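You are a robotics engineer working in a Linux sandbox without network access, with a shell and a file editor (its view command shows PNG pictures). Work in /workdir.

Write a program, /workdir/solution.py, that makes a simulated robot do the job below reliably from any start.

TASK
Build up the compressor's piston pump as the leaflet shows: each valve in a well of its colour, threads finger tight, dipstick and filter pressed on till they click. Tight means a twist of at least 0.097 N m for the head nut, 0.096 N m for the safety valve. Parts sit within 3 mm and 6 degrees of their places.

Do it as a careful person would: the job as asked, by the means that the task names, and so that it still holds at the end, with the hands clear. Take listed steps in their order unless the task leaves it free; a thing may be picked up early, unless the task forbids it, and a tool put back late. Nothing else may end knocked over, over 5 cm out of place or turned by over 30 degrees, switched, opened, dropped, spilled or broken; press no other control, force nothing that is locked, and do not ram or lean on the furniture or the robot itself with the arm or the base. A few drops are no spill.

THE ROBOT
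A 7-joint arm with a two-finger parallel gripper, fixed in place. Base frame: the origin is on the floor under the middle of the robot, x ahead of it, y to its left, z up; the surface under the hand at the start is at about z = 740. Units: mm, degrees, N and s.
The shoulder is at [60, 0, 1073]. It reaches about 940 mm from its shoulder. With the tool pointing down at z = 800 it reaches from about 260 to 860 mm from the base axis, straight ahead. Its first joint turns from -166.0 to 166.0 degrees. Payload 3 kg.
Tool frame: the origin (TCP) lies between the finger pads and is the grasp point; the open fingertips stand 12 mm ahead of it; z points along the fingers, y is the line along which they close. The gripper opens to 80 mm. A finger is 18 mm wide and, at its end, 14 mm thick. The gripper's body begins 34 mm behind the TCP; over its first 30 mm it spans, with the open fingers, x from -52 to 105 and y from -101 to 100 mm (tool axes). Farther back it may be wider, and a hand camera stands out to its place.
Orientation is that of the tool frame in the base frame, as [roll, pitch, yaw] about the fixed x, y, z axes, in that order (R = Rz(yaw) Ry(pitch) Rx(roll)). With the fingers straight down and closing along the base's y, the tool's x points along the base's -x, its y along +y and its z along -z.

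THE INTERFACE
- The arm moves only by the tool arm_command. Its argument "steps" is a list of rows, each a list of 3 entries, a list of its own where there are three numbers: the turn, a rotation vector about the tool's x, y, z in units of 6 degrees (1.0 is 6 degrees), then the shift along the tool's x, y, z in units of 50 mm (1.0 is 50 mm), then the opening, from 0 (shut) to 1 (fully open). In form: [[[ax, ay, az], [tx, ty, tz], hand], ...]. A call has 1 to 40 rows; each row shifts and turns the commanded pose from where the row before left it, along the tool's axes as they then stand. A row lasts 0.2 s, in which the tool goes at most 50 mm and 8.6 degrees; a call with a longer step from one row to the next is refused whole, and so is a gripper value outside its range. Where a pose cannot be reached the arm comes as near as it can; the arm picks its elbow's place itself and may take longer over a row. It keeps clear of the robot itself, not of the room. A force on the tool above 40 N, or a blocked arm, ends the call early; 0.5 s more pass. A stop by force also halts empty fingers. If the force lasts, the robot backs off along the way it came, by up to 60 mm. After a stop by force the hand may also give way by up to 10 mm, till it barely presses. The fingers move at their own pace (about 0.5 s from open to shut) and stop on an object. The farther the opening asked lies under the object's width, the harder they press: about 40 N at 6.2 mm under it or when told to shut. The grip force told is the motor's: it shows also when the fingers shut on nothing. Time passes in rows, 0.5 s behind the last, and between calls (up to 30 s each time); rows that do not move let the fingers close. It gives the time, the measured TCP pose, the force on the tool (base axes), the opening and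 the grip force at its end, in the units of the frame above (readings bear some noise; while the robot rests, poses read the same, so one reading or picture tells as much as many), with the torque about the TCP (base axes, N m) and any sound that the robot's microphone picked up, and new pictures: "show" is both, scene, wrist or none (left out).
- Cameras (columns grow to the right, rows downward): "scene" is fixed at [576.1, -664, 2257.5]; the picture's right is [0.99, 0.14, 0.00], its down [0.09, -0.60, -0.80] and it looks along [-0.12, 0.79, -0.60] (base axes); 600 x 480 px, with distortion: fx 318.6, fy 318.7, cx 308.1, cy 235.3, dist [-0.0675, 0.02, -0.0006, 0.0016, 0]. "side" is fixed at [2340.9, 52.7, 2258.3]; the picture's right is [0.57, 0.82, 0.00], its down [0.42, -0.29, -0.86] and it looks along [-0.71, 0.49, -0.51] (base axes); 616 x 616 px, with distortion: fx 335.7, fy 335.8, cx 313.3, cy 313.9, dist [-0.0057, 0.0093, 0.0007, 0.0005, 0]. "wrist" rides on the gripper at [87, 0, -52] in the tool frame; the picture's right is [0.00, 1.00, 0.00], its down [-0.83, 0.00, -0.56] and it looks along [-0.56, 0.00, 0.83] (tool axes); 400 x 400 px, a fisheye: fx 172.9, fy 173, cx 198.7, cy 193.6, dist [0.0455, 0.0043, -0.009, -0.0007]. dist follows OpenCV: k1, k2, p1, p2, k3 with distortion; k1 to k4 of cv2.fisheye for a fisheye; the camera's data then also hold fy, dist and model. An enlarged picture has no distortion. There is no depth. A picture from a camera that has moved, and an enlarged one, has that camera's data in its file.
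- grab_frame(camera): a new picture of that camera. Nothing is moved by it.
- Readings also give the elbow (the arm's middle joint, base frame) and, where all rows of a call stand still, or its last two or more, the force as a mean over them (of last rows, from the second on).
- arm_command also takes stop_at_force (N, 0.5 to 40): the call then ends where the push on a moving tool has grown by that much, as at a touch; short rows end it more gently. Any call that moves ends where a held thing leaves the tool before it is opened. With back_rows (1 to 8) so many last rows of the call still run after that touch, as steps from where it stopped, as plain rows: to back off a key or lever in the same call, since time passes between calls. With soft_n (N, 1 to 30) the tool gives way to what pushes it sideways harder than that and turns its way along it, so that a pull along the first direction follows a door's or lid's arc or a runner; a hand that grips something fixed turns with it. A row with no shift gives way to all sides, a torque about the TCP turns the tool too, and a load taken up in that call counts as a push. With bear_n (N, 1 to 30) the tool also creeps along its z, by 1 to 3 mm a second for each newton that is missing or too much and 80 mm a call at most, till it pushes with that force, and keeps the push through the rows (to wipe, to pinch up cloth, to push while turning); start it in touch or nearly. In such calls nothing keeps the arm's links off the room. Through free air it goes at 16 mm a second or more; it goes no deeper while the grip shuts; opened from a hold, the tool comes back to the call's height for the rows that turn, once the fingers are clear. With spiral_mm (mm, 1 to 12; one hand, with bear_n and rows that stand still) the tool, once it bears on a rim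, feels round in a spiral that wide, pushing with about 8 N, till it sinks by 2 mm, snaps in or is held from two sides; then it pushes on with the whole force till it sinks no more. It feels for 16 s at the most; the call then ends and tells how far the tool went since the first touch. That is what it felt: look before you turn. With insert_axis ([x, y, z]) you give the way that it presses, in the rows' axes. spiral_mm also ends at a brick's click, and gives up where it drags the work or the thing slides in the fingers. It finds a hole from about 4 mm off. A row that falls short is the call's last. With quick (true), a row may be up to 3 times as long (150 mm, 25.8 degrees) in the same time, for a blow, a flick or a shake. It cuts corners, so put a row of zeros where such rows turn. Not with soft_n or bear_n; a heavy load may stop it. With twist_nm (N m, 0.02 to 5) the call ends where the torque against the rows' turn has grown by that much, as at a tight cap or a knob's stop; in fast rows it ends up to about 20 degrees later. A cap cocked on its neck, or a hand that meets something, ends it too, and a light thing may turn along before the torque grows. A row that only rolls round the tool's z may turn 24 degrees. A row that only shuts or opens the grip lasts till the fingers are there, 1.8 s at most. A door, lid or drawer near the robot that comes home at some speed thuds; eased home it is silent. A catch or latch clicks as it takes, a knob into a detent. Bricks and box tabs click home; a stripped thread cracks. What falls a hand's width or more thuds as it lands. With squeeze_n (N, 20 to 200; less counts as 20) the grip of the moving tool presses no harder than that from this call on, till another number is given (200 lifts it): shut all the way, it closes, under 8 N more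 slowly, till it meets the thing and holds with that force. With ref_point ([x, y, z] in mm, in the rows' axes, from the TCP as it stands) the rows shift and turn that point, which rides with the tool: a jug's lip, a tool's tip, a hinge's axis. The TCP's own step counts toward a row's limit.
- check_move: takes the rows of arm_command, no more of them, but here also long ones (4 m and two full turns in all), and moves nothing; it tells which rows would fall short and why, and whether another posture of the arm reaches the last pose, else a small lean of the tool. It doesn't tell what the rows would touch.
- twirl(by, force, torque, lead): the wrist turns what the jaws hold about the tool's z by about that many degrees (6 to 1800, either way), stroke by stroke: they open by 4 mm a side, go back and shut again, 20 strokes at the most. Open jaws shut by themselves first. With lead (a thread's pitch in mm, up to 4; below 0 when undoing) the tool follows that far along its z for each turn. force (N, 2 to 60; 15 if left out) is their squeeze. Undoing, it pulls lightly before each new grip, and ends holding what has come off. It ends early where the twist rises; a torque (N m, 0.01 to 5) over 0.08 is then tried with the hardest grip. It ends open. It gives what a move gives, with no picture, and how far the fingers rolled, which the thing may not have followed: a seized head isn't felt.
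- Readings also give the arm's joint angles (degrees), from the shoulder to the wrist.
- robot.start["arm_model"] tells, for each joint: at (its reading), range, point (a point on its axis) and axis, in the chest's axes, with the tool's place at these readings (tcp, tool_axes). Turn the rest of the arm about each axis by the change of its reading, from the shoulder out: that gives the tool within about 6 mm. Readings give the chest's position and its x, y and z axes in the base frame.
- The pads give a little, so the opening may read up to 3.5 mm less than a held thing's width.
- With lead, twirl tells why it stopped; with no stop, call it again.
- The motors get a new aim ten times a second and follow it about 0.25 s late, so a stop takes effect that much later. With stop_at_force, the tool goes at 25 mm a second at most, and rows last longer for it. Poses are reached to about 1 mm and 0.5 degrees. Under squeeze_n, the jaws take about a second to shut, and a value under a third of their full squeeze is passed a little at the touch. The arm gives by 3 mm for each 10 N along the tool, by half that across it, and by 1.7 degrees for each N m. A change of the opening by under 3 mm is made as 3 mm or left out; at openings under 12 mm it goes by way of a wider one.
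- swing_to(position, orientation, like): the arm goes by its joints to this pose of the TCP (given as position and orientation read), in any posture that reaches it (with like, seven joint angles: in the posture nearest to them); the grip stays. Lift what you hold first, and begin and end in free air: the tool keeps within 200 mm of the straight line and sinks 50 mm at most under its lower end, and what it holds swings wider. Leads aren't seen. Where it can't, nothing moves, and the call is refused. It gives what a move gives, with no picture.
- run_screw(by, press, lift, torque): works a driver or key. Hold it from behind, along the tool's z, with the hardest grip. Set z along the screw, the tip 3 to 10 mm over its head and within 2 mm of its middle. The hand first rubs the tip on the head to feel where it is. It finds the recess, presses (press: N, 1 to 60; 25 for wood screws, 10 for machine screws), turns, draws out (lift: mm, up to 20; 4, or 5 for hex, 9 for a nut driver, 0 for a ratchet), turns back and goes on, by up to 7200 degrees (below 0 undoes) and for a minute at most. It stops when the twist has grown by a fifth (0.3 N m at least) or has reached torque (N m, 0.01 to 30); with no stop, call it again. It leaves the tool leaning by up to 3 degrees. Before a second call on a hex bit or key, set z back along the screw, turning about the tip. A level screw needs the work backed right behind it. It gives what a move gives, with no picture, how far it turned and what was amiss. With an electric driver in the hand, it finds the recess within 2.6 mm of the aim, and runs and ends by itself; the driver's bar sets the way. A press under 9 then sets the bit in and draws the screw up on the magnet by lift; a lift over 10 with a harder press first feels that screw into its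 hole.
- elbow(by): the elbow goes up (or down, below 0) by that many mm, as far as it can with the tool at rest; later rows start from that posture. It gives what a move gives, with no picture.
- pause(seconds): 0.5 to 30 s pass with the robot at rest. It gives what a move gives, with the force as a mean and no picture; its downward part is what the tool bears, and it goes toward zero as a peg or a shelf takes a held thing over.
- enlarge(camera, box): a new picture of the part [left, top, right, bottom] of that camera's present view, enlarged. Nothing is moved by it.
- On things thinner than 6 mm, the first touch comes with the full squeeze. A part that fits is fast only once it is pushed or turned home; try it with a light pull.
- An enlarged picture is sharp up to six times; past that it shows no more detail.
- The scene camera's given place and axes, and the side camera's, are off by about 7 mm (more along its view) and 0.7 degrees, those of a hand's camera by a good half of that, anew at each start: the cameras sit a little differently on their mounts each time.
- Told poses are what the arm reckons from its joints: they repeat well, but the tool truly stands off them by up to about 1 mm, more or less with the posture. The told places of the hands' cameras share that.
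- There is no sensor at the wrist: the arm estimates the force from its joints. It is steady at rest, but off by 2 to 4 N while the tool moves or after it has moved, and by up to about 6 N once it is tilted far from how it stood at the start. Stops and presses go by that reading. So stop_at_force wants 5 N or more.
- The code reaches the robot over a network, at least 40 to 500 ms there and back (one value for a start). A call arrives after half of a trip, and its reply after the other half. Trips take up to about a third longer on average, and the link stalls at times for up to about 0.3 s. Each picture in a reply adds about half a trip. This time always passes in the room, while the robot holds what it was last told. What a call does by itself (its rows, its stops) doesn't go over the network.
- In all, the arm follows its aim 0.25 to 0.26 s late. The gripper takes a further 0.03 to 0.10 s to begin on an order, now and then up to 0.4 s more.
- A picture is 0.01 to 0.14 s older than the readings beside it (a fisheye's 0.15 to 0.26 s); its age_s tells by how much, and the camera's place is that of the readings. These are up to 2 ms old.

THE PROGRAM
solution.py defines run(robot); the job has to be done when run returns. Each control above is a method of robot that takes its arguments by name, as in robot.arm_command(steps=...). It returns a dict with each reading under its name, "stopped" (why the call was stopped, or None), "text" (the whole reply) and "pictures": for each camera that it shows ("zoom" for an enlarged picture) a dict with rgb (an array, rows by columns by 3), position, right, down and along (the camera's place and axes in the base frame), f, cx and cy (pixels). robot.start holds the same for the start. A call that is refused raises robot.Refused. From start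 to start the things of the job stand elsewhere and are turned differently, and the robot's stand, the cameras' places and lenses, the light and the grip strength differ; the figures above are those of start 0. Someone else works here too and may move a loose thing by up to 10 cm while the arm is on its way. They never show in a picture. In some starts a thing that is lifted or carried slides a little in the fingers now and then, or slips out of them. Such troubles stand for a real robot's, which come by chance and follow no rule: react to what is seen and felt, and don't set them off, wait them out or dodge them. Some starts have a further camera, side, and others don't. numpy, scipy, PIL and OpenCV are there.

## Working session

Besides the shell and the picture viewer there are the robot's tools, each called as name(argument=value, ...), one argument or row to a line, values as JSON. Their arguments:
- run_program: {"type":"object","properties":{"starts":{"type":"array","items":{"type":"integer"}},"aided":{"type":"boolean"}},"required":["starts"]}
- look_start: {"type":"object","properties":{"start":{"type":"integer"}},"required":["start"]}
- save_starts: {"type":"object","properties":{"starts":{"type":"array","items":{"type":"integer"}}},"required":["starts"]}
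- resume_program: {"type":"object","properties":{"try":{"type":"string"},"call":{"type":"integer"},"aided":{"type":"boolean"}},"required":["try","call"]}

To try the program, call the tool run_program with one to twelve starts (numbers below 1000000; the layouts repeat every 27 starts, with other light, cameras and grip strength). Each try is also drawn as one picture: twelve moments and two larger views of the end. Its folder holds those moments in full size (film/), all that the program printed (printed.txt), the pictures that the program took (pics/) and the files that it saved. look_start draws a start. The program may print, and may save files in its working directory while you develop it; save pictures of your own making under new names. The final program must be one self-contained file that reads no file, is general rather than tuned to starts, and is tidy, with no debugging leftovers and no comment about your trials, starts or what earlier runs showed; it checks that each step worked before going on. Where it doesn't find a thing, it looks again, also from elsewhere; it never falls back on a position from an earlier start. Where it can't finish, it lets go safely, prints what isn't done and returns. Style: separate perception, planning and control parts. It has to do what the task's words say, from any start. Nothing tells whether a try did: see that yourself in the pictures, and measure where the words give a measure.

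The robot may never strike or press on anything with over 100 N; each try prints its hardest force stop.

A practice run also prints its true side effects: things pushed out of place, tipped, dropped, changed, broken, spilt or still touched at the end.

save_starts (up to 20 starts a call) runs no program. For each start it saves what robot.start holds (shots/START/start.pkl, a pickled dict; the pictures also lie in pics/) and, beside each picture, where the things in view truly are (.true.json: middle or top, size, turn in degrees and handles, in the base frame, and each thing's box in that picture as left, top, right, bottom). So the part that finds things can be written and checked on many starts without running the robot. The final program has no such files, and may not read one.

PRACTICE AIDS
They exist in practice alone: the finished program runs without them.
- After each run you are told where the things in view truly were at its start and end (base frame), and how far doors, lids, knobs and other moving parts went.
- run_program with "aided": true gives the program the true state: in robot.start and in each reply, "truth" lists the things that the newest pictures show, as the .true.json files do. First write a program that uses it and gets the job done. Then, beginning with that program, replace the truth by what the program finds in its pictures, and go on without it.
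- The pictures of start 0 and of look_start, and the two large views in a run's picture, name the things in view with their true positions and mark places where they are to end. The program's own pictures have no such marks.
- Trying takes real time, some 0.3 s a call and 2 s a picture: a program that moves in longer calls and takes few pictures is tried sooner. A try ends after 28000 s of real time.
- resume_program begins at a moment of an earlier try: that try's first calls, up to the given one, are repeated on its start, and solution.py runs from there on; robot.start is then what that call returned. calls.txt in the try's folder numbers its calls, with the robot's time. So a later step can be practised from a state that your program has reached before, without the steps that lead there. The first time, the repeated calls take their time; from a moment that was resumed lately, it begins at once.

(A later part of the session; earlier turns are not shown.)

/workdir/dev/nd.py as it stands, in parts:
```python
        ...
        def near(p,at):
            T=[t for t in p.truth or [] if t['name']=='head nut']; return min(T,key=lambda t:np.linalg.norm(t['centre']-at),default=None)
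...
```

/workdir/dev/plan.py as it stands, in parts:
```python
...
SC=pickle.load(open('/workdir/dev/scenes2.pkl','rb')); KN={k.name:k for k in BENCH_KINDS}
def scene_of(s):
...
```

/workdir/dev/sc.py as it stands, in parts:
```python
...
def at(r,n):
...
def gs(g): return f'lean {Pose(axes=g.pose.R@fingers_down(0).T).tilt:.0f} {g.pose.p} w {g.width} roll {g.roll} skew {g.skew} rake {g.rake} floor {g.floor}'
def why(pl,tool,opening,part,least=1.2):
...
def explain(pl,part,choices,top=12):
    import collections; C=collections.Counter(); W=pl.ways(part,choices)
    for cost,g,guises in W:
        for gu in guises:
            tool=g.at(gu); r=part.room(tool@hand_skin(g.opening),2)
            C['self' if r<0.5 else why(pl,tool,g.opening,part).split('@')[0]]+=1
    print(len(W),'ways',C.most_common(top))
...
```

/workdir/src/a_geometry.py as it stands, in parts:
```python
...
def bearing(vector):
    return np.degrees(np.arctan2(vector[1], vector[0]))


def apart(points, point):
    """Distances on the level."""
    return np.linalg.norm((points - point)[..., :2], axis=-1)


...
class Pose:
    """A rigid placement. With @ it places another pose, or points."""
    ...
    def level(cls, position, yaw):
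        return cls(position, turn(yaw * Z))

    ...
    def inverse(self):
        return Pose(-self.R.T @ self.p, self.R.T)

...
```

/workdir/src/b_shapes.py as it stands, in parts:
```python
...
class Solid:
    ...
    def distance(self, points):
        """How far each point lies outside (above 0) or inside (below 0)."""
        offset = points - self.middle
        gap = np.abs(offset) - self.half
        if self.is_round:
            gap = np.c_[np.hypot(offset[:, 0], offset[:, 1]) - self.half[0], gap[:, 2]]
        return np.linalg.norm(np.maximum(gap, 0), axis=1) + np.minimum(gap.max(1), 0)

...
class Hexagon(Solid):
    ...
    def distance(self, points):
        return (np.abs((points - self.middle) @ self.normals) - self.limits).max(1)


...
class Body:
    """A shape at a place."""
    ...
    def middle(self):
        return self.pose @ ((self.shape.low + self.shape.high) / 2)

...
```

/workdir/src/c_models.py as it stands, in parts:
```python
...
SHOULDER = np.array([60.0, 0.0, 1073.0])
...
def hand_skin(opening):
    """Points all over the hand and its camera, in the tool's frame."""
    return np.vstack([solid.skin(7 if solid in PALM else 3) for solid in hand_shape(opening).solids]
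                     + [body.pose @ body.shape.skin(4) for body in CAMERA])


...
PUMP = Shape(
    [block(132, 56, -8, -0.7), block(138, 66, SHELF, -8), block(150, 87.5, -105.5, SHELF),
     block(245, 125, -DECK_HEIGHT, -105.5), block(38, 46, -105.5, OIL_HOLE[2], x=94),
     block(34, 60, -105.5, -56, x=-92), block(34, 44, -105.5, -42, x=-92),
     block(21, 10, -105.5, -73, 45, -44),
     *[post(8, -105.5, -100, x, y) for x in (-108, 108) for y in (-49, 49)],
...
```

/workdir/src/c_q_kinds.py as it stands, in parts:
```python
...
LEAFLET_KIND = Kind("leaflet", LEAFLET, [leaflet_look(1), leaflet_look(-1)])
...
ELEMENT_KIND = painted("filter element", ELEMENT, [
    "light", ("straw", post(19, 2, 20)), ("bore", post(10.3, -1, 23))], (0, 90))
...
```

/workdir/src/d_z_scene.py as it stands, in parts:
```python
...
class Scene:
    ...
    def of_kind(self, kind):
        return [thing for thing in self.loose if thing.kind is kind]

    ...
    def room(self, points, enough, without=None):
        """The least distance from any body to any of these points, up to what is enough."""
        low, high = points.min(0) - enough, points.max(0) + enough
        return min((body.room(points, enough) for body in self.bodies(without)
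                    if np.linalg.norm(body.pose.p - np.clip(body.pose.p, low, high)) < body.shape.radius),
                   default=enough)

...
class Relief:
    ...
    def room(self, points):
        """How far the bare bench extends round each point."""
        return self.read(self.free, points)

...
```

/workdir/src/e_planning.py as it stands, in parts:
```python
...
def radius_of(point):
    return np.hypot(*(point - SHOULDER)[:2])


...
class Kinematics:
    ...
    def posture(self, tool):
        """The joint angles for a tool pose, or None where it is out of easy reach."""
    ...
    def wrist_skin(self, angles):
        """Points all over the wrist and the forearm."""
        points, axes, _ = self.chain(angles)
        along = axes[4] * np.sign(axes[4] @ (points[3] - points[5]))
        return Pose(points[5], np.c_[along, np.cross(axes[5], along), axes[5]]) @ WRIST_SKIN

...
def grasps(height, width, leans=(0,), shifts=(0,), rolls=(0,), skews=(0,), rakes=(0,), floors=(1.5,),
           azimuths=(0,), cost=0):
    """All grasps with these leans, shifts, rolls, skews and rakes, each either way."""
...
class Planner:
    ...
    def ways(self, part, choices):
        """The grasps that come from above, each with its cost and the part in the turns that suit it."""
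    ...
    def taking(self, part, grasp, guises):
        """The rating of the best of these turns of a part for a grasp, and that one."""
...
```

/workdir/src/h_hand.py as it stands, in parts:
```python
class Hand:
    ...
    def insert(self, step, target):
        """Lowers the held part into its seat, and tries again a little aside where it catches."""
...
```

```bash
cd /workdir; ls -d runs/*_start24 runs/*_start78; grep -h -i "element\|cover" runs/*_start24/diag.txt | cut -c1-150 | head; sed -n 36,75p runs/049_start51/diag.txt | cut -c1-160; cd dev; cat > /tmp/t1.py <<'EOF'
import sys; sys.path.insert(0,'/workdir/dev')
from sc import *
sc,pl,steps=at('049.51',84)
part=sc.of_kind(ELEMENT_KIND)[0]; st=[s for s in steps if s.kind is ELEMENT_KIND][0]
explain(pl,part,st.spare); explain(pl,part,st.fitting)
for cost,g,guises in pl.ways(part,st.spare):
    import collections
    C=collections.Counter()
    for gu in guises:
        tool=g.at(gu); r=part.room(tool@hand_skin(g.opening),2)
        C['self' if r<0.5 else why(pl,tool,g.opening,part)]+=1
    print(gs(g),C.most_common(4))
print([(o.kind.name,o.middle.round()) for o in sc.loose if apart(o.middle,part.middle)<300])
EOF
timeout 300 python /tmp/t1.py | cut -c1-220
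```

```text
runs/032_start24
runs/041_start24
runs/043_start24
[67 84s] moving filter element r 878 None cpu 6
[67 84s] moving filter cover r 868 (30, array([ 0.,  0., 17.]), 0, 0, 1.5, 'to', array([ 712., -175.,  740.])) cpu 3
[29 26s]   doubt filter cover 0.72 0.03 [117. 358. 755.]
[34 32s]   doubt filter cover 0.77 0.11 [604. 430. 755.]
[36 32s]   doubt filter cover 0.75 0.11 [533. 413. 755.]
[39 32s]   doubt filter cover 0.74 0.03 [355. 792. 755.]
[43 43s]   doubt filter cover 0.76 0.12 [613. 425. 755.]
[45 43s]   doubt filter cover 0.74 0.11 [544. 403. 755.]
[65 62s]   seen filter element 0.89 0.93 [931. 106. 752.]
[70 65s]   seen filter cover 0.91 0.61 [ 915. -137.  755.]
[66 60s]   seen blue valve 0.95 0.87 [ 822. -166.  747.]
[67 60s]   seen filter cover 0.91 0.62 [ 916. -140.  754.]
[68 60s]   doubt filter base 0.75 0.05 [1082. -337.  749.]
[71 64s]   seen filter base 0.96 0.80 [ 833. -239.  749.]
[71 64s] searched; lacks [] cpu 17
[71 64s] moving filter base r 813 lean 6 [0. 0. 6.] w 49 roll 0 skew 0 rake 0 floor 1.5 cpu 1
[78 85s]       held [ 0.6  0.  -8.5  0.4 -0.1 -0.4] 0.55 lag [-0.4  1.1 -0.2] F [ 2.  0. -1.] 
[78 85s]     took ag 0.55 off [ 0.4 -0.1  0. ] op 48.7
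[78 85s]     way (14, [25, 32, 32, 32, 32]) cpu 0.7
[80 90s]     carried; q [-16.3, 48.1, 4.1, 94.0, 2.2, 33.5, -45.2]
[84 97s]     set down [ 740. -144.  740.] tilt 0
[84 97s] STEP filter base 13 calls
[84 97s] moving filter element r 877 None cpu 6
[84 97s] STEP filter element 0 calls
[84 97s] moving filter cover r 868 lean 30 [ 0.  0. 15.] w 50 roll 0 skew 0 rake 0 floor 1.5 cpu 3
[88 113s]    !! take Missing('it is not where it was')
[88 113s]    lost at [ 917. -138.  754.] pump frame [396. -51. -98.]
[93 119s]   doubt filter cover 0.93 0.32 [ 726. -140.  754.]
[94 119s]   seen filter cover 0.92 0.67 [ 915. -139.  754.]
[95 119s]   doubt filter cover 0.90 0.34 [ 720. -140.  765.]
[96 119s]   doubt filter cover 0.88 0.31 [1199. -168.  765.]
[97 119s]   doubt filter cover 0.87 0.32 [1181. -165.  765.]
[98 119s]   seen filter cover 0.83 0.62 [ 885. -133.  754.]
[99 119s]   seen filter cover 0.77 0.52 [1012. -480.  754.]
[100 119s]   doubt filter cover 0.76 0.06 [1063. -306.  754.]
[100 119s]   stray filter cover 0.06 [1036.  -337.4  754. ] tilt 180 ('true', [917.0, -139.0, 754.0], 0)
[101 119s]   doubt filter cover 0.75 0.28 [ 982. -396.  754.]
[108 144s]   stray filter cover 0.54 [ 916.8 -139.   754.8] tilt 1 ('true', [917.0, -139.0, 754.0], 0)
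[108 144s] searched; lacks [] cpu 16
[108 144s] STEP filter cover 24 calls
[108 144s] COPPER GASKET direct r 402 lean 0 [0. 0. 7.] w 56 roll 0 skew 0 rake 0 floor -6.0 cpu 0
[116 162s]       held [ 0.7  0.2  0.5 -0.  -0.2  0.1] 0.93 lag [ 1.6 -0.1 -0.1] F [ 2.  1. -2.] 
[116 162s]     took ag 0.93 off [-0.4  0.7  0. ] op 55.9
[116 162s]     way (35, [32, 43, 43, 38, 38, 44, 84, 144, 183, 183, 183, 183]) cpu 0.6
[117 167s] INJECT copper gasket row 12 height 43
[117 167s]    !! carry Lost('injected')
[118 168s]    lost at [524.  96. 783.] pump frame [ -48. -160.  -69.]
[123 176s]   seen copper gasket 0.95 0.95 [492. 127. 741.]
[124 176s]   seen copper gasket 0.90 0.96 [494. 125. 755.]
[131 190s]   stray copper gasket 0.83 [494.1 126.8 741.7] tilt 1 ('true', [495.0, 127.0, 741.0], 0)
46 ways [('reach', 667), ('floor', 384), ("['LEAFLET']", 25), ("wrist ['PUMP']", 21), ("['HEAD']", 6), ("['PUMP']", 1)]
1 ways [('reach', 24)]
lean 66 [ 0.  0. 13.] w 36 roll 0 skew 0 rake 0 floor 1.5 [('floor', 24)]
lean 66 [ 0.  0. 13.] w 36 roll 0 skew 0 rake 0 floor 8 [('floor', 24)]
lean 60 [ 0.  0. 13.] w 36 roll 0 skew 0 rake 0 floor 1.5 [('floor', 24)]
lean 60 [ 0.  0. 13.] w 36 roll 0 skew 0 rake 0 floor 8 [('floor', 24)]
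lean 54 [ 0.  0. 13.] w 36 roll 0 skew 0 rake 0 floor 1.5 [('floor', 24)]
lean 54 [ 0.  0. 13.] w 36 roll 0 skew 0 rake 0 floor 8 [('floor', 24)]
lean 48 [ 0.  0. 13.] w 36 roll 0 skew 0 rake 0 floor 1.5 [('floor', 24)]
lean 48 [ 0.  0. 13.] w 36 roll 0 skew 0 rake 0 floor 8 [('floor', 24)]
lean 42 [ 0.  0. 13.] w 36 roll 0 skew 0 rake 0 floor 1.5 [('floor', 24)]
lean 42 [ 0.  0. 13.] w 36 roll 0 skew 0 rake 0 floor 8 [('floor', 24)]
lean 36 [ 0.  0. 13.] w 36 roll 0 skew 0 rake 0 floor 1.5 [('floor', 24)]
lean 36 [ 0.  0. 13.] w 36 roll 0 skew 0 rake 0 floor 8 [('reach', 16), ("wrist ['PUMP']", 4), ("['HEAD']@[110. -13. -71.]", 1), ("['HEAD']@[108.   6. -68.]", 1)]
lean 30 [ 0.  0. 13.] w 36 roll 0 skew 0 rake 0 floor 1.5 [('reach', 21), ("['HEAD']@[106. -13. -65.]", 1), ("['HEAD']@[104.   2. -62.]", 1), ("['LEAFLET']@[110. -13. -71.]", 1)]
lean 30 [ 0.  0. 13.] w 36 roll 0 skew 0 rake 0 floor 8 [('reach', 21), ("['HEAD']@[104. -13. -62.]", 1), ("['HEAD']@[102.  -2. -60.]", 1), ("['LEAFLET']@[110. -13. -71.]", 1)]
lean 24 [ 0.  0. 13.] w 36 roll 0 skew 0 rake 0 floor 1.5 [('reach', 24)]
lean 24 [ 0.  0. 13.] w 36 roll 0 skew 0 rake 0 floor 8 [('reach', 24)]
lean 18 [ 0.  0. 13.] w 36 roll 0 skew 0 rake 0 floor 1.5 [('reach', 24)]
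lean 18 [ 0.  0. 13.] w 36 roll 0 skew 0 rake 0 floor 8 [('reach', 24)]
lean 12 [ 0.  0. 13.] w 36 roll 0 skew 0 rake 0 floor 1.5 [('reach', 24)]
lean 12 [ 0.  0. 13.] w 36 roll 0 skew 0 rake 0 floor 8 [('reach', 24)]
lean 6 [ 0.  0. 13.] w 36 roll 0 skew 0 rake 0 floor 1.5 [('reach', 24)]
lean 6 [ 0.  0. 13.] w 36 roll 0 skew 0 rake 0 floor 8 [('reach', 24)]
lean 0 [ 0.  0. 13.] w 36 roll 0 skew 0 rake 0 floor 1.5 [('reach', 24)]
lean 0 [ 0.  0. 13.] w 36 roll 0 skew 0 rake 0 floor 8 [('reach', 24)]
lean 6 [ 0.  0. 13.] w 36 roll 0 skew 0 rake 0 floor 1.5 [('reach', 24)]
lean 6 [ 0.  0. 13.] w 36 roll 0 skew 0 rake 0 floor 8 [('reach', 24)]
lean 12 [ 0.  0. 13.] w 36 roll 0 skew 0 rake 0 floor 1.5 [('reach', 24)]
lean 12 [ 0.  0. 13.] w 36 roll 0 skew 0 rake 0 floor 8 [('reach', 24)]
lean 18 [ 0.  0. 13.] w 36 roll 0 skew 0 rake 0 floor 1.5 [('reach', 24)]
lean 18 [ 0.  0. 13.] w 36 roll 0 skew 0 rake 0 floor 8 [('reach', 24)]
lean 24 [ 0.  0. 13.] w 36 roll 0 skew 0 rake 0 floor 1.5 [('reach', 24)]
lean 24 [ 0.  0. 13.] w 36 roll 0 skew 0 rake 0 floor 8 [('reach', 24)]
lean 30 [ 0.  0. 13.] w 36 roll 0 skew 0 rake 0 floor 1.5 [('reach', 24)]
lean 30 [ 0.  0. 13.] w 36 roll 0 skew 0 rake 0 floor 8 [('reach', 24)]
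lean 36 [ 0.  0. 13.] w 36 roll 0 skew 0 rake 0 floor 1.5 [('reach', 21), ("wrist ['PUMP']", 3)]
lean 36 [ 0.  0. 13.] w 36 roll 0 skew 0 rake 0 floor 8 [('reach', 21), ("wrist ['PUMP']", 3)]
lean 42 [ 0.  0. 13.] w 36 roll 0 skew 0 rake 0 floor 1.5 [('reach', 21), ("wrist ['PUMP']", 2), ("['LEAFLET']@[ -46.   -7. -223.]", 1)]
lean 42 [ 0.  0. 13.] w 36 roll 0 skew 0 rake 0 floor 8 [('reach', 21), ("wrist ['PUMP']", 2), ("['LEAFLET']@[ -44.  -13. -217.]", 1)]
lean 48 [ 0.  0. 13.] w 36 roll 0 skew 0 rake 0 floor 1.5 [('reach', 16), ("wrist ['PUMP']", 2), ("['LEAFLET']@[ -31.  104. -103.]", 1), ("['LEAFLET']@[ -38.   86. -143.]", 1)]
lean 48 [ 0.  0. 13.] w 36 roll 0 skew 0 rake 0 floor 8 [('reach', 15), ("wrist ['PUMP']", 3), ("['LEAFLET']@[-31. 104. -96.]", 1), ("['LEAFLET']@[ -38.  100. -136.]", 1)]
lean 54 [ 0.  0. 13.] w 36 roll 0 skew 0 rake 0 floor 1.5 [('floor', 24)]
lean 54 [ 0.  0. 13.] w 36 roll 0 skew 0 rake 0 floor 8 [('reach', 14), ("wrist ['PUMP']", 2), ("['LEAFLET']@[-31. 104. -96.]", 1), ("['LEAFLET']@[ -38.   86. -143.]", 1)]
lean 60 [ 0.  0. 13.] w 36 roll 0 skew 0 rake 0 floor 1.5 [('floor', 24)]
lean 60 [ 0.  0. 13.] w 36 roll 0 skew 0 rake 0 floor 8 [('floor', 24)]
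lean 66 [ 0.  0. 13.] w 36 roll 0 skew 0 rake 0 floor 1.5 [('floor', 24)]
lean 66 [ 0.  0. 13.] w 36 roll 0 skew 0 rake 0 floor 8 [('floor', 24)]
[('head nut', array([800., 272., 745.])), ('head nut', array([709., -27., 745.])), ('cylinder head', array([807.,   3., 767.])), ('filter element', array([931., 105., 751.])), ('blue valve', array([ 822., -164.,  747.]))ls: cannot access 'runs/*_start78': No such file or directory
```

```bash
cd /workdir; grep -i "element\|cover" runs/041_start24/diag.txt | grep -v "doubt" | cut -c1-150 | head -20; echo; tail -5 runs/041_start24/printed.txt;  echo; grep -i "element\|cover" runs/043_start24/diag.txt | grep -v "doubt" | cut -c1-150 | head -20; echo;  grep -i "element\|cover" runs/032_start24/diag.txt | grep -v "doubt" | cut -c1-150 | head -20; sed -n 75,100p src/b_shapes.py | head -5; grep -n "def hand_skin" -B30 -A25 src/*.py | cut -d- -f3- | cut -c1-170
```

```text
[65 62s]   seen filter element 0.89 0.93 [931. 106. 752.]
[70 65s]   seen filter cover 0.91 0.61 [ 915. -137.  755.]
[140 147s] moving filter element r 878 None cpu 5
[140 147s] moving filter cover r 867 lean 30 [ 0.  0. 15.] roll 0 skew 0 rake 0 floor 1.5 cpu 2
[643 1197s] moving filter element r 878 None cpu 5
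[655 1236s]   seen filter element 0.89 0.80 [916.  93. 752.]
[662 1250s]   stray filter element 0.82 [918.   91.3 751.8] tilt 0 ('true', [918.0, 91.0, 751.0], 0)
[662 1250s] moving filter element r 863 lean 36 [ 0.  0. 13.] roll 0 skew 0 rake 0 floor 8.0 cpu 5
[662 1250s] FILTER ELEMENT MOVE r 863 lean 36 [ 0.  0. 13.] roll 0 skew 0 rake 0 floor 8.0 cpu 5
[675 1282s] FILTER ELEMENT direct r 695 lean 0 [ 0.  0. 22.] roll 0 skew 0 rake 0 floor 1.5 cpu 0
[695 1316s] FILTER COVER direct r 470 lean 0 [ 0.  0. 20.] roll 0 skew 0 rake 0 floor 1.5 cpu 0

The filter base: it has to be taken another way.
The valve plate: it is not where it was.
cpu 110 s, 723 calls

[64 62s]   seen filter element 0.89 0.89 [931. 105. 751.]
[69 65s]   seen filter cover 0.91 0.61 [ 914. -137.  754.]
[138 149s] moving filter element r 877 None cpu 6
[138 149s] STEP filter element 0 calls
[138 149s] moving filter cover r 867 lean 30 [ 0.  0. 15.] w 50 roll 0 skew 0 rake 0 floor 1.5 cpu 3
[148 171s]   seen filter cover 0.91 0.66 [ 914. -139.  754.]
[151 171s]   stray filter cover 0.05 [1033.9 -338.8  754.5] tilt 180 ('true', [917.0, -139.0, 754.0], 0)
[152 171s]   seen filter cover 0.82 0.66 [ 884. -133.  754.]
[153 171s]   seen filter cover 0.77 0.47 [1013. -486.  754.]
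[154 171s]   stray filter cover 0.13 [1061.9 -301.5  765.3] tilt 90 ('true', [917.0, -139.0, 754.0], 0)
[155 171s]   stray filter cover 0.04 [1064.1 -310.8  754.5] tilt 0 ('true', [917.0, -139.0, 754.0], 0)
[162 194s]   stray filter cover 0.47 [ 917.5 -139.   755.1] tilt 0 ('true', [917.0, -139.0, 754.0], 0)
[170 214s]   stray filter cover 0.48 [ 917.4 -139.   755.3] tilt 0 ('true', [917.0, -139.0, 754.0], 0)
[170 214s]   stray filter cover 0.47 [ 999.  -462.4  765.3] tilt 90 ('true', [917.0, -139.0, 754.0], 0)
[170 214s] STEP filter cover 32 calls

[67 84s] moving filter element r 878 None cpu 6
[67 84s] moving filter cover r 868 (30, array([ 0.,  0., 17.]), 0, 0, 1.5, 'to', array([ 712., -175.,  740.])) cpu 3
def block(length, width, bottom, top, x=0.0, y=0.0):
    return Solid((x - length / 2, y - width / 2, bottom), (x + length / 2, y + width / 2, top))


def post(radius, bottom, top, x=0.0, y=0.0):
        Solid((-20, -102, -44), (20, 102, -64)),
        Solid((-25, -100, -64), (25, 100, -90)), Solid((-31, -98, -90), (31, 104, -116)),
        Solid((-52, -17, -45), (-20, 17, -84)), Solid((-38, -88, -116), (38, 100, -150)),
        post(46, -230, -116)]
CAMERA = [Body(Shape([block(25, 26, -12.5, 12.5)]), Pose((92.5, 0, -68), turn(-34 * Y))),
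          Body(Shape([block(60, 10, -5, 5)]), Pose((54, 0, -85), turn(-20 * Y)))]
# In the wrist's frame z is the axis of the sixth joint, and x points along the forearm.
WRIST_SKIN = np.vstack([post(50, -46, 128).skin(8), Solid((0, -35, 55), (170, 35, 122)).skin(10),
                        post(56, 120, 330).skin(12)[:, ::-1]])


def hand_shape(opening):
    """The hand in the tool's frame. Its edges are those of the dark pads on the light fingers."""
    solids, edges = [], []
    for side in (1, -1):
        def across(y):
            return side * (opening / 2 + y)
        solids += [Solid((-9, across(0), -6), (9, across(14), FINGERTIP)),
                   Solid((-10, across(8.5), -15), (10, across(20), -6)),
                   Solid((-10.5, across(12), -34), (10.5, across(26), -15))]
        for start, end, look in (((8.75, across(9.37), -5), (8.75, across(9.37), 9), DARK),
                                 ((-6.7, across(8.2), -6), (5.7, across(8.2), -6), DARK),
                                 ((8.75, across(8.4), -6), (8.75, across(2), -6), EITHER),
                                 ((-8.8, across(1), -6), (-8.8, across(7.4), -6), EITHER),
                                 ((8.75, across(13), 9.05), (8.75, across(1), 9.05), EITHER)):
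            edges.append(segment(*(start, end)[::side], look, spacing=0.8))
    return Shape(solids + PALM, edges)


@functools.lru_cache
src/c_models.py:41:def hand_skin(opening):
    """Points all over the hand and its camera, in the tool's frame."""
    return np.vstack([solid.skin(7 if solid in PALM else 3) for solid in hand_shape(opening).solids]
                     + [body.pose @ body.shape.skin(4) for body in CAMERA])


# The pump's frame: the origin is the middle of the deck, x points at the dipstick's hole.
# A part's frame has the pump's axes when it is fitted, and its origin in its underside.
DECK_HEIGHT = 112.0
SHELF = -47.0  # the top of the crankcase
STUDS = [(56.0, -19.0), (-51.0, 19.0), (-56.0, -19.0), (51.0, 19.0)]
STUD_TOP = 48.8
OIL_HOLE = (97.3, 0.0, -56.7)
WELLS = [(x, y) for y in (12.5, -12.5) for x in (20.0, -20.0)]
BOSS, SPIGOT = 24.0, -17.0


def slab(height, edges, solids=()):
    """One of the layers that go over the four studs."""
    holes = [ring(4.3, height, DARK, x, y) for x, y in STUDS]
    if height > 5:
        edges = [*edges, rectangle(132.2, 56.3, 0, cut=9), *[ring(4.3, 0, EITHER, x, y) for x, y in STUDS]]
    return Shape([block(132, 56, 0, height), *solids],
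                 [rectangle(132.2, 56.3, height, cut=9), *holes, *edges])
```

View /workdir/runs/049_start51/film.png

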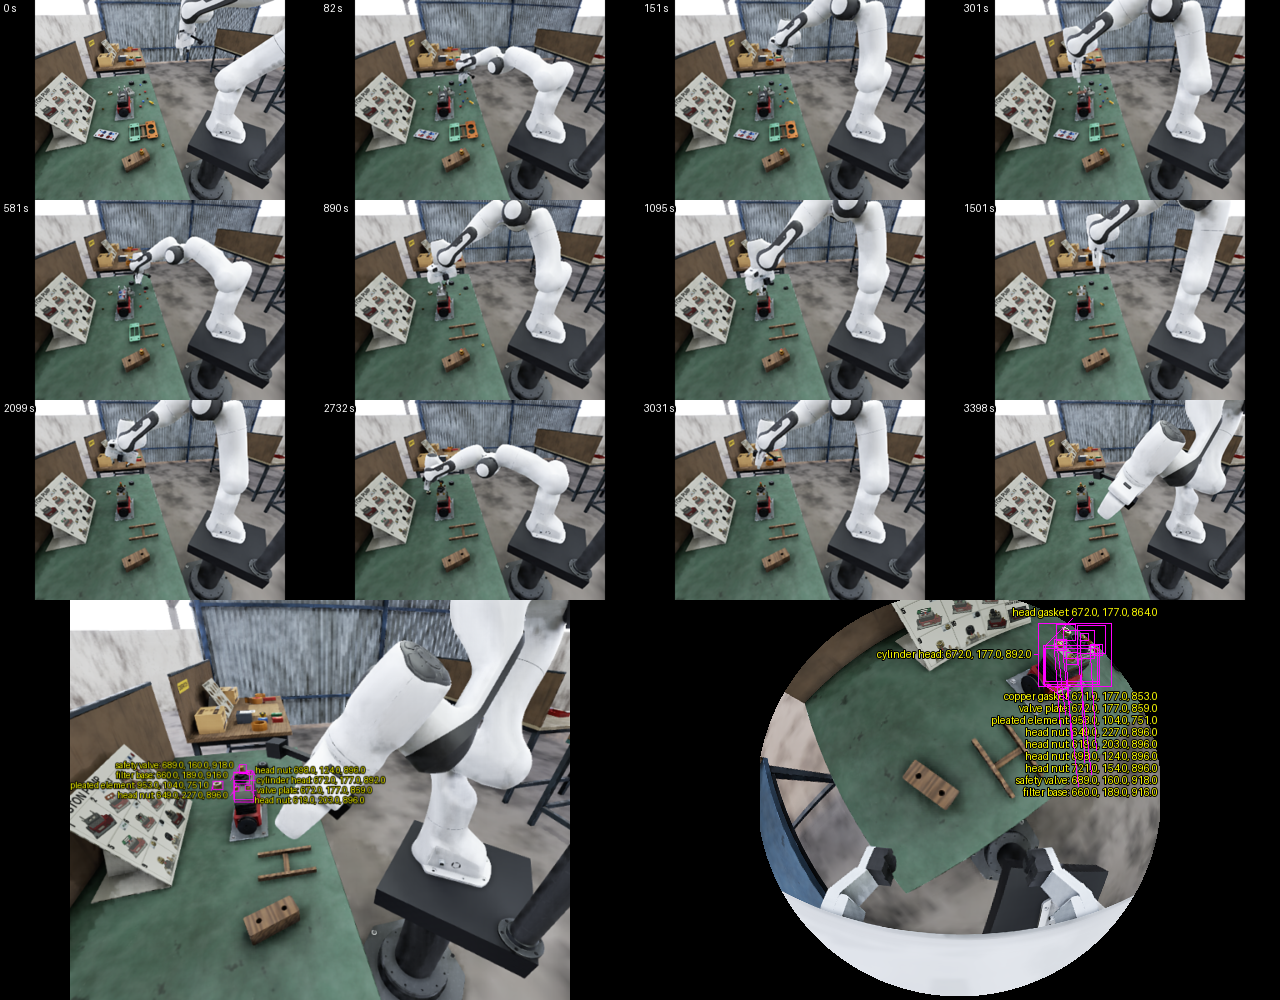

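```bash
cd /workdir/dev; cat va.py; sed -n 20,60p lib.py; cat > /tmp/t2.py <<'EOF'
import sys; sys.path.insert(0,'/workdir/dev')
from sc import *
import collections
for n in (84,895):
    sc,pl,steps=at('049.51',n)
    part=sc.of_kind(ELEMENT_KIND)[0]; part.pose=Pose((931.5,104.5,sc.level)); st=[s for s in steps if s.kind is ELEMENT_KIND][0]
    for h,sh in ((13,0),(19,0),(19,5),(19,8),(21,8)):
        out=[]
        for cost,g,guises in pl.ways(part,grasps(h,36,range(21,46,3),(sh,))):
            r,gu=pl.taking(part,g,guises)
            if r is not None: out.append((gs(g)[:22],round(r,1)))
        print(n,h,sh,out)
EOF
timeout 500 python /tmp/t2.py | cut -c1-300; python va.py 049.51:88 043.24:142 041.24:144
```

```text
"va.py run:n run:n ... : the pictures at or after these calls"
from lib import *
ims=[];L=[]
for a in sys.argv[1:]:
    r,n=a.split(':'); p=pic(r,int(n)); ims.append(p.rgb); L.append(f'{r} {p.n}')
cols=min(len(ims),3 if len(ims)<=6 else 4)
mont(ims,cols,'/workdir/view/a.png',L,size=min(500,1400//cols))
        for u,v in pic.project(b.pose@s.edges[:,:3]):
            cv2.circle(im,(int(round((u+.5)*k-.5)),int(round((v+.5)*k-.5))),1,col,-1)
    return im
def rect(pic,pose,w,h,res):
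    xs=(np.arange(int(w/res))+.5)*res-w/2; ys=h/2-(np.arange(int(h/res))+.5)*res
    a,b=np.meshgrid(xs,ys); uv=pic.project(pose@np.stack([a,b,0*a],-1)).astype(np.float32)
    return cv2.remap(pic.rgb,uv[...,0],uv[...,1],cv2.INTER_CUBIC)
def fitshape(build,x0,pose,pics,spread=(9,9,0,0,0,0),others=(),fixed=(),reaches=(1.5,1,.7,.5,.5,.4),sag=.4):
    "build(**params)->Shape; fits params, pose and a small shift of each picture"
    names=[k for k in x0 if k not in fixed]; x={k:v+(0 if k in fixed else .00137*(i+1)**1.3) for i,(k,v) in enumerate(x0.items())}; free=np.flatnonzero(spread)
    sags=np.zeros((len(pics),3)); nf=len(free); nn=len(names)
    for reach in reaches:
        sh=build(**x); J=[];E=[]
        for n,p in enumerate(pics):
            ps=pose.shifted(sags[n])
            eye=ps.inverse()@p.camera.p; all_=sh.edges_from(eye); mask=p.shows(ps@all_[:,:3],[Body(sh,ps),*others])
            S=Sight(p,Body(sh,ps),others); pl=p.camera.inverse()@ps
            if len(S.edges)<5: continue
            S.search(pl,reach); e=S.errors(pl); cols=np.zeros((len(e),nf+nn+sags.size))
            for c,i in enumerate(free): cols[:,c]=(S.errors(pl.nudged(np.eye(6)[i]*1e-3))-e)/1e-3
            for i in range(3): cols[:,nf+nn+3*n+i]=(S.errors(p.camera.inverse()@ps.shifted(np.eye(3)[i]*1e-3))-e)/1e-3
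            for c,k in enumerate(names):
                for h in(1e-5,-1e-5):
                    ed=build(**{**x,k:x[k]+h}).edges_from(eye)
                    if len(ed)==len(mask): break
                S.edges=ed[mask]; cols[:,nf+c]=(S.errors(pl)-e)/h
            J.append(cols); E.append(e)
        J=np.vstack(J);E=np.concatenate(E); d=np.zeros(J.shape[1])
        pr=np.r_[np.full(nf+nn,.5),np.full(sags.size,9/sag**2)]; cur=np.r_[np.zeros(nf+nn),sags.ravel()]
        for _ in range(8):
            w=1/(1+((E+J@d)/max(.6,reach))**2); H=(J.T*w)@J+np.diag(pr); d=-np.linalg.solve(H,(J.T*w)@E+pr*cur)
        st=np.zeros(6); st[free]=d[:nf]; pose=pose.nudged(st); sags+=d[nf+nn:].reshape(-1,3)
        for k,v in zip(names,d[nf:]): x[k]+=v
    sd=np.sqrt(np.diag(np.linalg.inv(H)))[nf:]
    print('pose',pose.p,round(pose.yaw,2),'med',round(float(np.median(abs(E))),2),'sag',abs(sags).max(0),'\n   ',' '.join(f'{k}={x[k]:.2f}({s:.2f})' for k,s in zip(names,sd)))
    return build(**x),[pose.shifted(s) for s in sags]
def runpics(d,mount=None):
    "the run's enlarged pictures as Pictures, with tags"
    log=loadrun(rundir(d)); out=[]
    for n,e in enumerate(log):
        if 'pic' in e:
84 13 0 []
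84 19 0 []
84 19 5 []
84 19 8 []
84 21 8 []
895 13 0 []
895 19 0 []
895 19 5 []
895 19 8 []
895 21 8 []Traceback (most recent call last):
  File "/workdir/dev/va.py", line 5, in <module>
    r,n=a.split(':'); p=pic(r,int(n)); ims.append(p.rgb); L.append(f'{r} {p.n}')
                        ~~~^^^^^^^^^^
  File "/workdir/dev/lib.py", line 84, in pic
    d['rgb']=np.array(Image.open(os.path.join(rundir(r),'pics',os.path.basename(d['file']))).convert('RGB'))
                                                                                ~^^^^^^^^
KeyError: 'file'
```

```bash
cd /workdir/dev; sed -n 72,95p lib.py; cat > /tmp/t2.py <<'EOF'
import sys; sys.path.insert(0,'/workdir/dev')
from sc import *
import collections
for n in (84,895):
    sc,pl,steps=at('049.51',n)
    part=sc.of_kind(ELEMENT_KIND)[0]; part.pose=Pose((931.5,104.5,sc.level)); st=[s for s in steps if s.kind is ELEMENT_KIND][0]
    print([(o.kind.name) for o in sc.fitted])
    for h,sh in ((19,8),):
        for cost,g,guises in pl.ways(part,grasps(h,36,range(24,46,6),(sh,))):
            C=collections.Counter()
            for gu in guises:
                tool=g.at(gu); r=part.room(tool@hand_skin(g.opening),2)
                w='self' if r<0.5 else why(pl,tool,g.opening,part)
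                if w.startswith('wrist'):
                    W=pl.kinematics.wrist_skin(pl.kinematics.posture(tool)); d=sc.pump.distance(W); w+=' %.0f %s az%.0f'%(d.min(),(sc.pump.pose.inverse()@W[d.argmin()]).round(),bearing(tool.R[:,2]))
                C[w]+=1
            print(gs(g)[:24],[k for k in C if k!='reach'])
print(PUMP.solids if 0 else [(s.middle if hasattr(s,'middle') else s.centre if hasattr(s,'centre') else vars(s)) for s in PUMP.solids][:1]); 
EOF
timeout 500 python /tmp/t2.py | cut -c1-300; grep -n "^PUMP = " -A12 ../src/c_models.py
```

```text
        if len(_LOGS)>3: _LOGS.clear()
        import os
        d=rundir(r); log=_LOGS[r]=pickle.load(open(d+'/log.pkl','rb'))
        nums=sorted({int(os.path.basename(f).split('_')[0]) for f in glob.glob(d+'/pics/*.png')})
        for k,e in zip(nums,[e for e in log if 'reply' in e and e['reply'].get('pictures')]):
            for c,p in e['reply']['pictures'].items(): p['file']=f'{d}/pics/{k:03d}_{c}.png'
    return _LOGS[r]
def pic(r,n):
    "one picture: the first at or after call n"
    import os
    from PIL import Image
    log=rawlog(r); n=next(k for k in range(n,len(log)) if 'pic' in log[k]); e=log[n]; d=dict(e['reply']['pictures']['zoom'])
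    d['rgb']=np.array(Image.open(os.path.join(rundir(r),'pics',os.path.basename(d['file']))).convert('RGB'))
    q=Picture(d,Pose(*e['pic']['tool']),Pose(*e['pic']['mount']),min(e['pic']['opening'],79.9)); q.n=n; q.truth=e['reply'].get('truth'); q.tags=dict(e.get('tags',[])); return q
def colour_of(r):
    log=rawlog(r); first=next(k for k,e in enumerate(log) if any(t[0]=='pumpag' for t in e.get('tags',[])))
    return bench_colour([pic(r,n) for n in range(first) if 'pic' in log[n] and np.allclose(log[n]['args']['box'],Scout.WIDE)])
[]
lean 42 [-8.  0. 19.] w  ['floor']
lean 42 [ 8.  0. 19.] w  ['floor']
lean 36 [-8.  0. 19.] w  ["wrist ['PUMP'] -19 [ -1.  -8. -28.] az-15", "wrist ['PUMP'] -19 [ -4.   9. -28.] az0", "wrist ['PUMP'] -4 [55. -3. -4.] az15", "['HEAD']@[110. -13. -71.]", "['HEAD']@[103. -13. -67.]", "['HEAD']@[103.  13. -67.]", "['LEAFLET']@[104. -13. -75.]", "['LEAFLET']@[104.  13. -75
lean 36 [ 8.  0. 19.] w  ["['HEAD']@[110. -13. -71.]", "['HEAD']@[110.   6. -71.]"]
lean 30 [-8.  0. 19.] w  ["wrist ['PUMP'] -14 [ 15.  18. -22.] az-15", "wrist ['PUMP'] -7 [ 53.  25. -15.] az0", "wrist ['PUMP'] -2 [49. 21. 11.] az15", "['HEAD']@[108. -13. -68.]", "['HEAD']@[102. -13. -60.]", "['HEAD']@[100.   6. -57.]", "['LEAFLET']@[110. -13. -71.]", "['LEAFLET']@[110.  13. -71.
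lean 30 [ 8.  0. 19.] w  ["['HEAD']@[108. -13. -68.]", "['HEAD']@[106.  -2. -65.]"]
lean 24 [-8.  0. 19.] w  ["['HEAD']@[ 96.  -2. -51.]", "['LEAFLET']@[110. -13. -71.]"]
lean 24 [ 8.  0. 19.] w  []
lean 24 [-8.  0. 19.] w  []
lean 24 [ 8.  0. 19.] w  []
lean 30 [-8.  0. 19.] w  []
lean 30 [ 8.  0. 19.] w  ["wrist ['PUMP'] -14 [ 15.  18. -22.] az-15", "wrist ['PUMP'] -7 [ 53.  25. -15.] az0", "wrist ['PUMP'] -2 [49. 21. 11.] az15"]
lean 36 [-8.  0. 19.] w  []
lean 36 [ 8.  0. 19.] w  ["wrist ['PUMP'] -19 [ -1.  -8. -28.] az-15", "wrist ['PUMP'] -19 [ -4.   9. -28.] az0", "wrist ['PUMP'] -4 [55. -3. -4.] az15"]
lean 42 [-8.  0. 19.] w  ["wrist ['PUMP'] -22 [ 17.  21. -71.] az0"]
lean 42 [ 8.  0. 19.] w  ["['LEAFLET']@[ -38.  100. -150.]", "['LEAFLET']@[ -33.   33. -230.]", "['LEAFLET']@[ -46.   -7. -217.]", "['LEAFLET']@[ -38.  -81. -150.]", "wrist ['PUMP'] -29 [ 31.  11. -76.] az-30", "wrist ['PUMP'] -29 [ 42.  -7. -76.] az-15", "wrist ['PUMP'] -29 [ 33.   2. -76.] az0"]
['copper gasket', 'dipstick', 'valve plate', 'blue valve', 'blue valve', 'red valve', 'red valve', 'head gasket', 'cylinder head', 'head nut', 'head nut', 'head nut', 'head nut', 'safety valve', 'filter base']
lean 42 [-8.  0. 19.] w  ['floor']
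lean 42 [ 8.  0. 19.] w  ['floor']
lean 36 [-8.  0. 19.] w  ["wrist ['PUMP'] -19 [ -1.  -8. -28.] az-15", "wrist ['PUMP'] -19 [ -4.   9. -28.] az0", "wrist ['PUMP'] -4 [55. -3. -4.] az15", "wrist ['PUMP'] -0 [53. 17. 47.] az30", "['LEAFLET']@[104. -13. -75.]", "['LEAFLET']@[104.  13. -75.]"]
lean 36 [ 8.  0. 19.] w  []
lean 30 [-8.  0. 19.] w  ["wrist ['PUMP'] -14 [ 15.  18. -22.] az-15", "wrist ['PUMP'] -7 [ 53.  25. -15.] az0", "wrist ['PUMP'] -2 [49. 21. 11.] az15", "['LEAFLET']@[110. -13. -71.]", "['LEAFLET']@[110.  13. -71.]"]
lean 30 [ 8.  0. 19.] w  []
lean 24 [-8.  0. 19.] w  ["['LEAFLET']@[110. -13. -71.]"]
lean 24 [ 8.  0. 19.] w  []
lean 24 [-8.  0. 19.] w  []
lean 24 [ 8.  0. 19.] w  []
lean 30 [-8.  0. 19.] w  []
lean 30 [ 8.  0. 19.] w  ["wrist ['PUMP'] -14 [ 15.  18. -22.] az-15", "wrist ['PUMP'] -7 [ 53.  25. -15.] az0", "wrist ['PUMP'] -2 [49. 21. 11.] az15"]
lean 36 [-8.  0. 19.] w  []
lean 36 [ 8.  0. 19.] w  ["wrist ['PUMP'] -19 [ -1.  -8. -28.] az-15", "wrist ['PUMP'] -19 [ -4.   9. -28.] az0", "wrist ['PUMP'] -4 [55. -3. -4.] az15"]
lean 42 [-8.  0. 19.] w  ["wrist ['PUMP'] -22 [ 17.  21. -71.] az0"]
lean 42 [ 8.  0. 19.] w  ["['LEAFLET']@[ -38.  100. -150.]", "['LEAFLET']@[ -33.   33. -230.]", "['LEAFLET']@[ -46.   -7. -217.]", "['LEAFLET']@[ -38.  -81. -150.]", "wrist ['PUMP'] -29 [ 31.  11. -76.] az-30", "wrist ['PUMP'] -29 [ 42.  -7. -76.] az-15", "wrist ['PUMP'] -29 [ 33.   2. -76.] az0"]
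[array([ 0.  ,  0.  , -4.35])]
73:PUMP = Shape(
74-    [block(132, 56, -8, -0.7), block(138, 66, SHELF, -8), block(150, 87.5, -105.5, SHELF),
75-     block(245, 125, -DECK_HEIGHT, -105.5), block(38, 46, -105.5, OIL_HOLE[2], x=94),
76-     block(34, 60, -105.5, -56, x=-92), block(34, 44, -105.5, -42, x=-92),
77-     block(21, 10, -105.5, -73, 45, -44),
78-     *[post(8, -105.5, -100, x, y) for x in (-108, 108) for y in (-49, 49)],
79-     *[post(4, 0, STUD_TOP - 1.3, x, y) for x, y in STUDS]],
80-    [rectangle(132.2, 56.3, -0.7, cut=10), ring(5.9, OIL_HOLE[2], DARK, x=OIL_HOLE[0]),
81-     *[ring(17.9, -0.7, DARK, x) for x in (-20, 20)],
82-     *[ring(2.7, STUD_TOP, EITHER, x, y) for x, y in STUDS]])
83-COPPER_GASKET = slab(1.5, [ring(17.7, 1.5, EITHER, x) for x in (-20, 20)])
84-HEAD_GASKET = slab(1.5, [rectangle(67.5, 22.3, 1.5, EITHER, 2, y=y) for y in (-12.7, 12.7)])
85-VALVE_PLATE = slab(10, [*[ring(11, 10, DARK, x, y) for x, y in WELLS],
```

```bash
cd /workdir/dev; cat > /tmp/t2.py <<'EOF'
import sys; sys.path.insert(0,'/workdir/dev')
from sc import *
import collections
for n in (84,895):
    sc,pl,steps=at('049.51',n)
    part=sc.of_kind(ELEMENT_KIND)[0]; part.pose=Pose((931.5,104.5,sc.level)); out=[]
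    for h,sh in ((13,0),(19,8),(22,8)):
      for roll in (0,8,-8,15,-15):
        best=[]
        for lean in range(24,49,3):
          for az in range(-35,56,5):
           for flip in (0,180):
            g=[g for g in grasps(h,36,(lean,),(sh,),(abs(roll),)) if g.roll==roll]
            for g in g:
                gu=Body(part.shape,Pose.level(part.pose.p,az+flip)); tool=g.at(gu)
                if tool.R[0,2]<0 or (tool.p-part.pose.p)[0]>0.1: continue
                a=pl.kinematics.posture(tool)
                if a is None: continue
                w=why(pl,tool,g.opening,part)
                if w=='ok' and part.room(tool@hand_skin(g.opening),2)>0.5:
                    W=pl.kinematics.wrist_skin(a); best.append((round(sc.room(W,40,part)),lean,az,flip,round(a[3])))
        print(n,h,sh,roll,len(best),sorted(best)[::-1][:5],flush=True)
EOF
timeout 570 python /tmp/t2.py | cut -c1-300; ls ../runs/049_start51/pics | head -3; ls ../runs/049_start51/pics | wc -l; ls ../runs/043_start24 ../runs/041_start24; df -h /workdir | tail -1
```

```text
84 13 0 0 0 []
84 13 0 8 0 []
84 13 0 -8 0 []
84 13 0 15 0 []
84 13 0 -15 1 [(9, 36, 10, 0, 35)]
84 19 8 0 0 []
84 19 8 8 0 []
84 19 8 -8 4 [(33, 45, 55, 180, 36), (31, 42, 55, 180, 35), (8, 33, 20, 0, 38), (5, 36, 20, 0, 42)]
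84 19 8 15 0 []
84 19 8 -15 6 [(24, 33, 15, 0, 35), (21, 36, 15, 0, 40), (16, 30, 10, 0, 34), (12, 33, 10, 0, 40), (9, 36, 10, 0, 44)]
84 22 8 0 0 []
84 22 8 8 0 []
84 22 8 -8 5 [(34, 45, 55, 180, 37), (32, 42, 55, 180, 35), (30, 39, 55, 180, 33), (8, 33, 20, 0, 38), (6, 36, 20, 0, 42)]
84 22 8 15 0 []
84 22 8 -15 6 [(24, 33, 15, 0, 35), (21, 36, 15, 0, 40), (16, 30, 10, 0, 34), (12, 33, 10, 0, 40), (9, 36, 10, 0, 44)]
895 13 0 0 0 []
895 13 0 8 0 []
895 13 0 -8 0 []
895 13 0 15 0 []
895 13 0 -15 1 [(4, 36, 10, 0, 35)]
895 19 8 0 2 [(5, 36, 35, 0, 39), (4, 33, 35, 0, 34)]
895 19 8 8 2 [(10, 36, 50, 0, 37), (7, 33, 50, 0, 32)]
895 19 8 -8 4 [(26, 45, 55, 180, 36), (24, 42, 55, 180, 35), (12, 36, 25, 0, 38), (4, 33, 20, 0, 38)]
895 19 8 15 0 []
895 19 8 -15 6 [(25, 36, 20, 0, 34), (19, 33, 15, 0, 35), (15, 36, 15, 0, 40), (11, 30, 10, 0, 34), (9, 33, 10, 0, 40)]
895 22 8 0 3 [(16, 36, 40, 0, 34), (7, 36, 35, 0, 40), (7, 33, 35, 0, 35)]
895 22 8 8 2 [(10, 36, 50, 0, 38), (9, 33, 50, 0, 34)]
895 22 8 -8 5 [(26, 45, 55, 180, 37), (25, 42, 55, 180, 35), (23, 39, 55, 180, 33), (13, 36, 25, 0, 38), (5, 33, 20, 0, 38)]
895 22 8 15 0 []
895 22 8 -15 6 [(25, 36, 20, 0, 34), (19, 33, 15, 0, 35), (15, 36, 15, 0, 40), (11, 30, 10, 0, 34), (9, 33, 10, 0, 40)]
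000_scene.json
000_scene.png
000_side.json
1044
../runs/041_start24:
calls.txt
diag.txt
film.png
log.pkl
printed.txt
solution.py

../runs/043_start24:
calls.txt
diag.txt
film
film.png
log.pkl
pics
printed.txt
solution.py
/dev/vda        252G  7.2G   75G   9% /
```

```bash
cd /workdir/dev; cat > /tmp/t3.py <<'EOF'
import sys; sys.path.insert(0,'/workdir/dev')
from plan import *
import collections
K=collections.defaultdict(list)
for s in sorted(SC):
    sc,pl=scene_of(s); P=[o for o in sc.loose if o.kind is not LEAFLET_KIND]
    far=max(P,key=lambda o:radius_of(o.middle)); near=min(P,key=lambda o:radius_of(o.middle))
    print(s,(sc.pump.pose.inverse()@SHOULDER)[:2].round(),far.kind.name,round(radius_of(far.middle)),(sc.pump.pose.inverse()@far.middle)[:2].round(),'|',near.kind.name,round(radius_of(near.middle)))
    for o in P: K[o.kind.name].append((sc.pump.pose.inverse()@o.middle)[:2])
for k,v in K.items(): v=np.array(v); print(k,v.min(0).round(),v.max(0).round())
EOF
timeout 300 python /tmp/t3.py; cat bench.py | head -50
```

```text
0 [  41. -558.] valve plate 783 [-298.  147.] | blue valve 349
1 [ -59. -557.] blue valve 832 [304. 191.] | blue valve 422
2 [  46. -658.] cylinder head 805 [321.  99.] | head nut 481
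3 [  42. -557.] blue valve 818 [326. 210.] | head nut 336
4 [  42. -658.] head nut 843 [-160.  160.] | head nut 484
5 [-158. -557.] red valve 822 [224. 171.] | red valve 409
7 [  -5. -508.] cylinder head 696 [326. 105.] | filter element 344
8 [ 195. -507.] valve plate 743 [-256.   83.] | head nut 316
9 [ 143. -557.] safety valve 756 [-312.   47.] | red valve 390
10 [ 142. -558.] safety valve 823 [-415.   48.] | blue valve 402
11 [ -10. -608.] dipstick 800 [-397.   92.] | red valve 427
12 [ 143. -557.] head nut 783 [-210.  142.] | blue valve 380
13 [ 141. -658.] head nut 827 [-28. 152.] | blue valve 418
14 [ 200. -440.] valve plate 872 [-520.   51.] | blue valve 234
15 [ -56. -558.] cylinder head 754 [274. 120.] | red valve 375
dipstick [-498. -182.] [ -7. 104.]
red valve [-157. -213.] [418. 171.]
copper gasket [-293. -197.] [-221. -125.]
safety valve [-428. -193.] [-251.   55.]
head gasket [-299. -101.] [-233.  -33.]
valve plate [-520. -189.] [-78. 169.]
blue valve [ -25. -241.] [467. 210.]
head nut [-357. -223.] [329. 168.]
filter element [ -81. -171.] [442. 146.]
filter cover [ 185. -192.] [460. 147.]
filter base [  -6. -144.] [466. 166.]
cylinder head [ -10. -166.] [485. 150.]
"random landing poses: can the planner get at them?"
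from plan import *
from nu import solve
from sc import why
rng=np.random.default_rng(int(sys.argv[1])); N=int(sys.argv[2])
keys=sorted(SC)
for it in range(N):
    s=keys[rng.integers(len(keys))]; sc,pl=scene_of(s); steps=leaflet_steps(); k=rng.integers(len(steps))
    ok=True
    for st in steps[:k]:
        P=sc.of_kind(st.kind)
        if not P: ok=False; break
        P[0].pose=sc.pump.pose@Pose(st.seat); sc.fitted.append(P[0]); sc.loose.remove(P[0])
    step=steps[k]; P=sc.of_kind(step.kind)
    if not ok or not P: continue
    part=P[0]; src=part.middle.copy(); seat=sc.pump.pose@Pose(step.seat)
    looks=step.kind.looks[1:] if step.kind in (SAFETY_KIND,*GASKET_KINDS) else step.kind.looks
    if step.kind is DIPSTICK_KIND: looks=looks[:1]
    for _ in range(200):
        look=looks[rng.integers(len(looks))]; u=rng.random()**.6
        c=src*(1-u)+seat.p*u+np.r_[rng.normal(size=2)*70,0]
        part.pose=Pose.level((c[0],c[1],sc.level),rng.uniform(0,360))@look.resting
        if sc.room(part.pose@part.shape.skin(4),1,part)>=0.3 and 350<radius_of(part.middle)<860: break
    else: continue
    t=time.time(); at0=(sc.pump.pose.inverse()@part.middle)[:2].round(); r0=radius_of(part.middle); pose0=(part.pose.p.copy(),part.pose.R.copy())
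    n,out=solve(sc,pl,part,step)
    print(n,s,k,step.kind.name,'tilt %.0f'%look.resting.tilt,at0,'r %.0f'%r0,'%.0fs'%(time.time()-t),'|',' ; '.join(out) if n else out[0][:12],flush=True)
    if n<0: pickle.dump((s,k,pose0),open(f'/workdir/dev/bad/{sys.argv[1]}_{it}.pkl','wb'))
```

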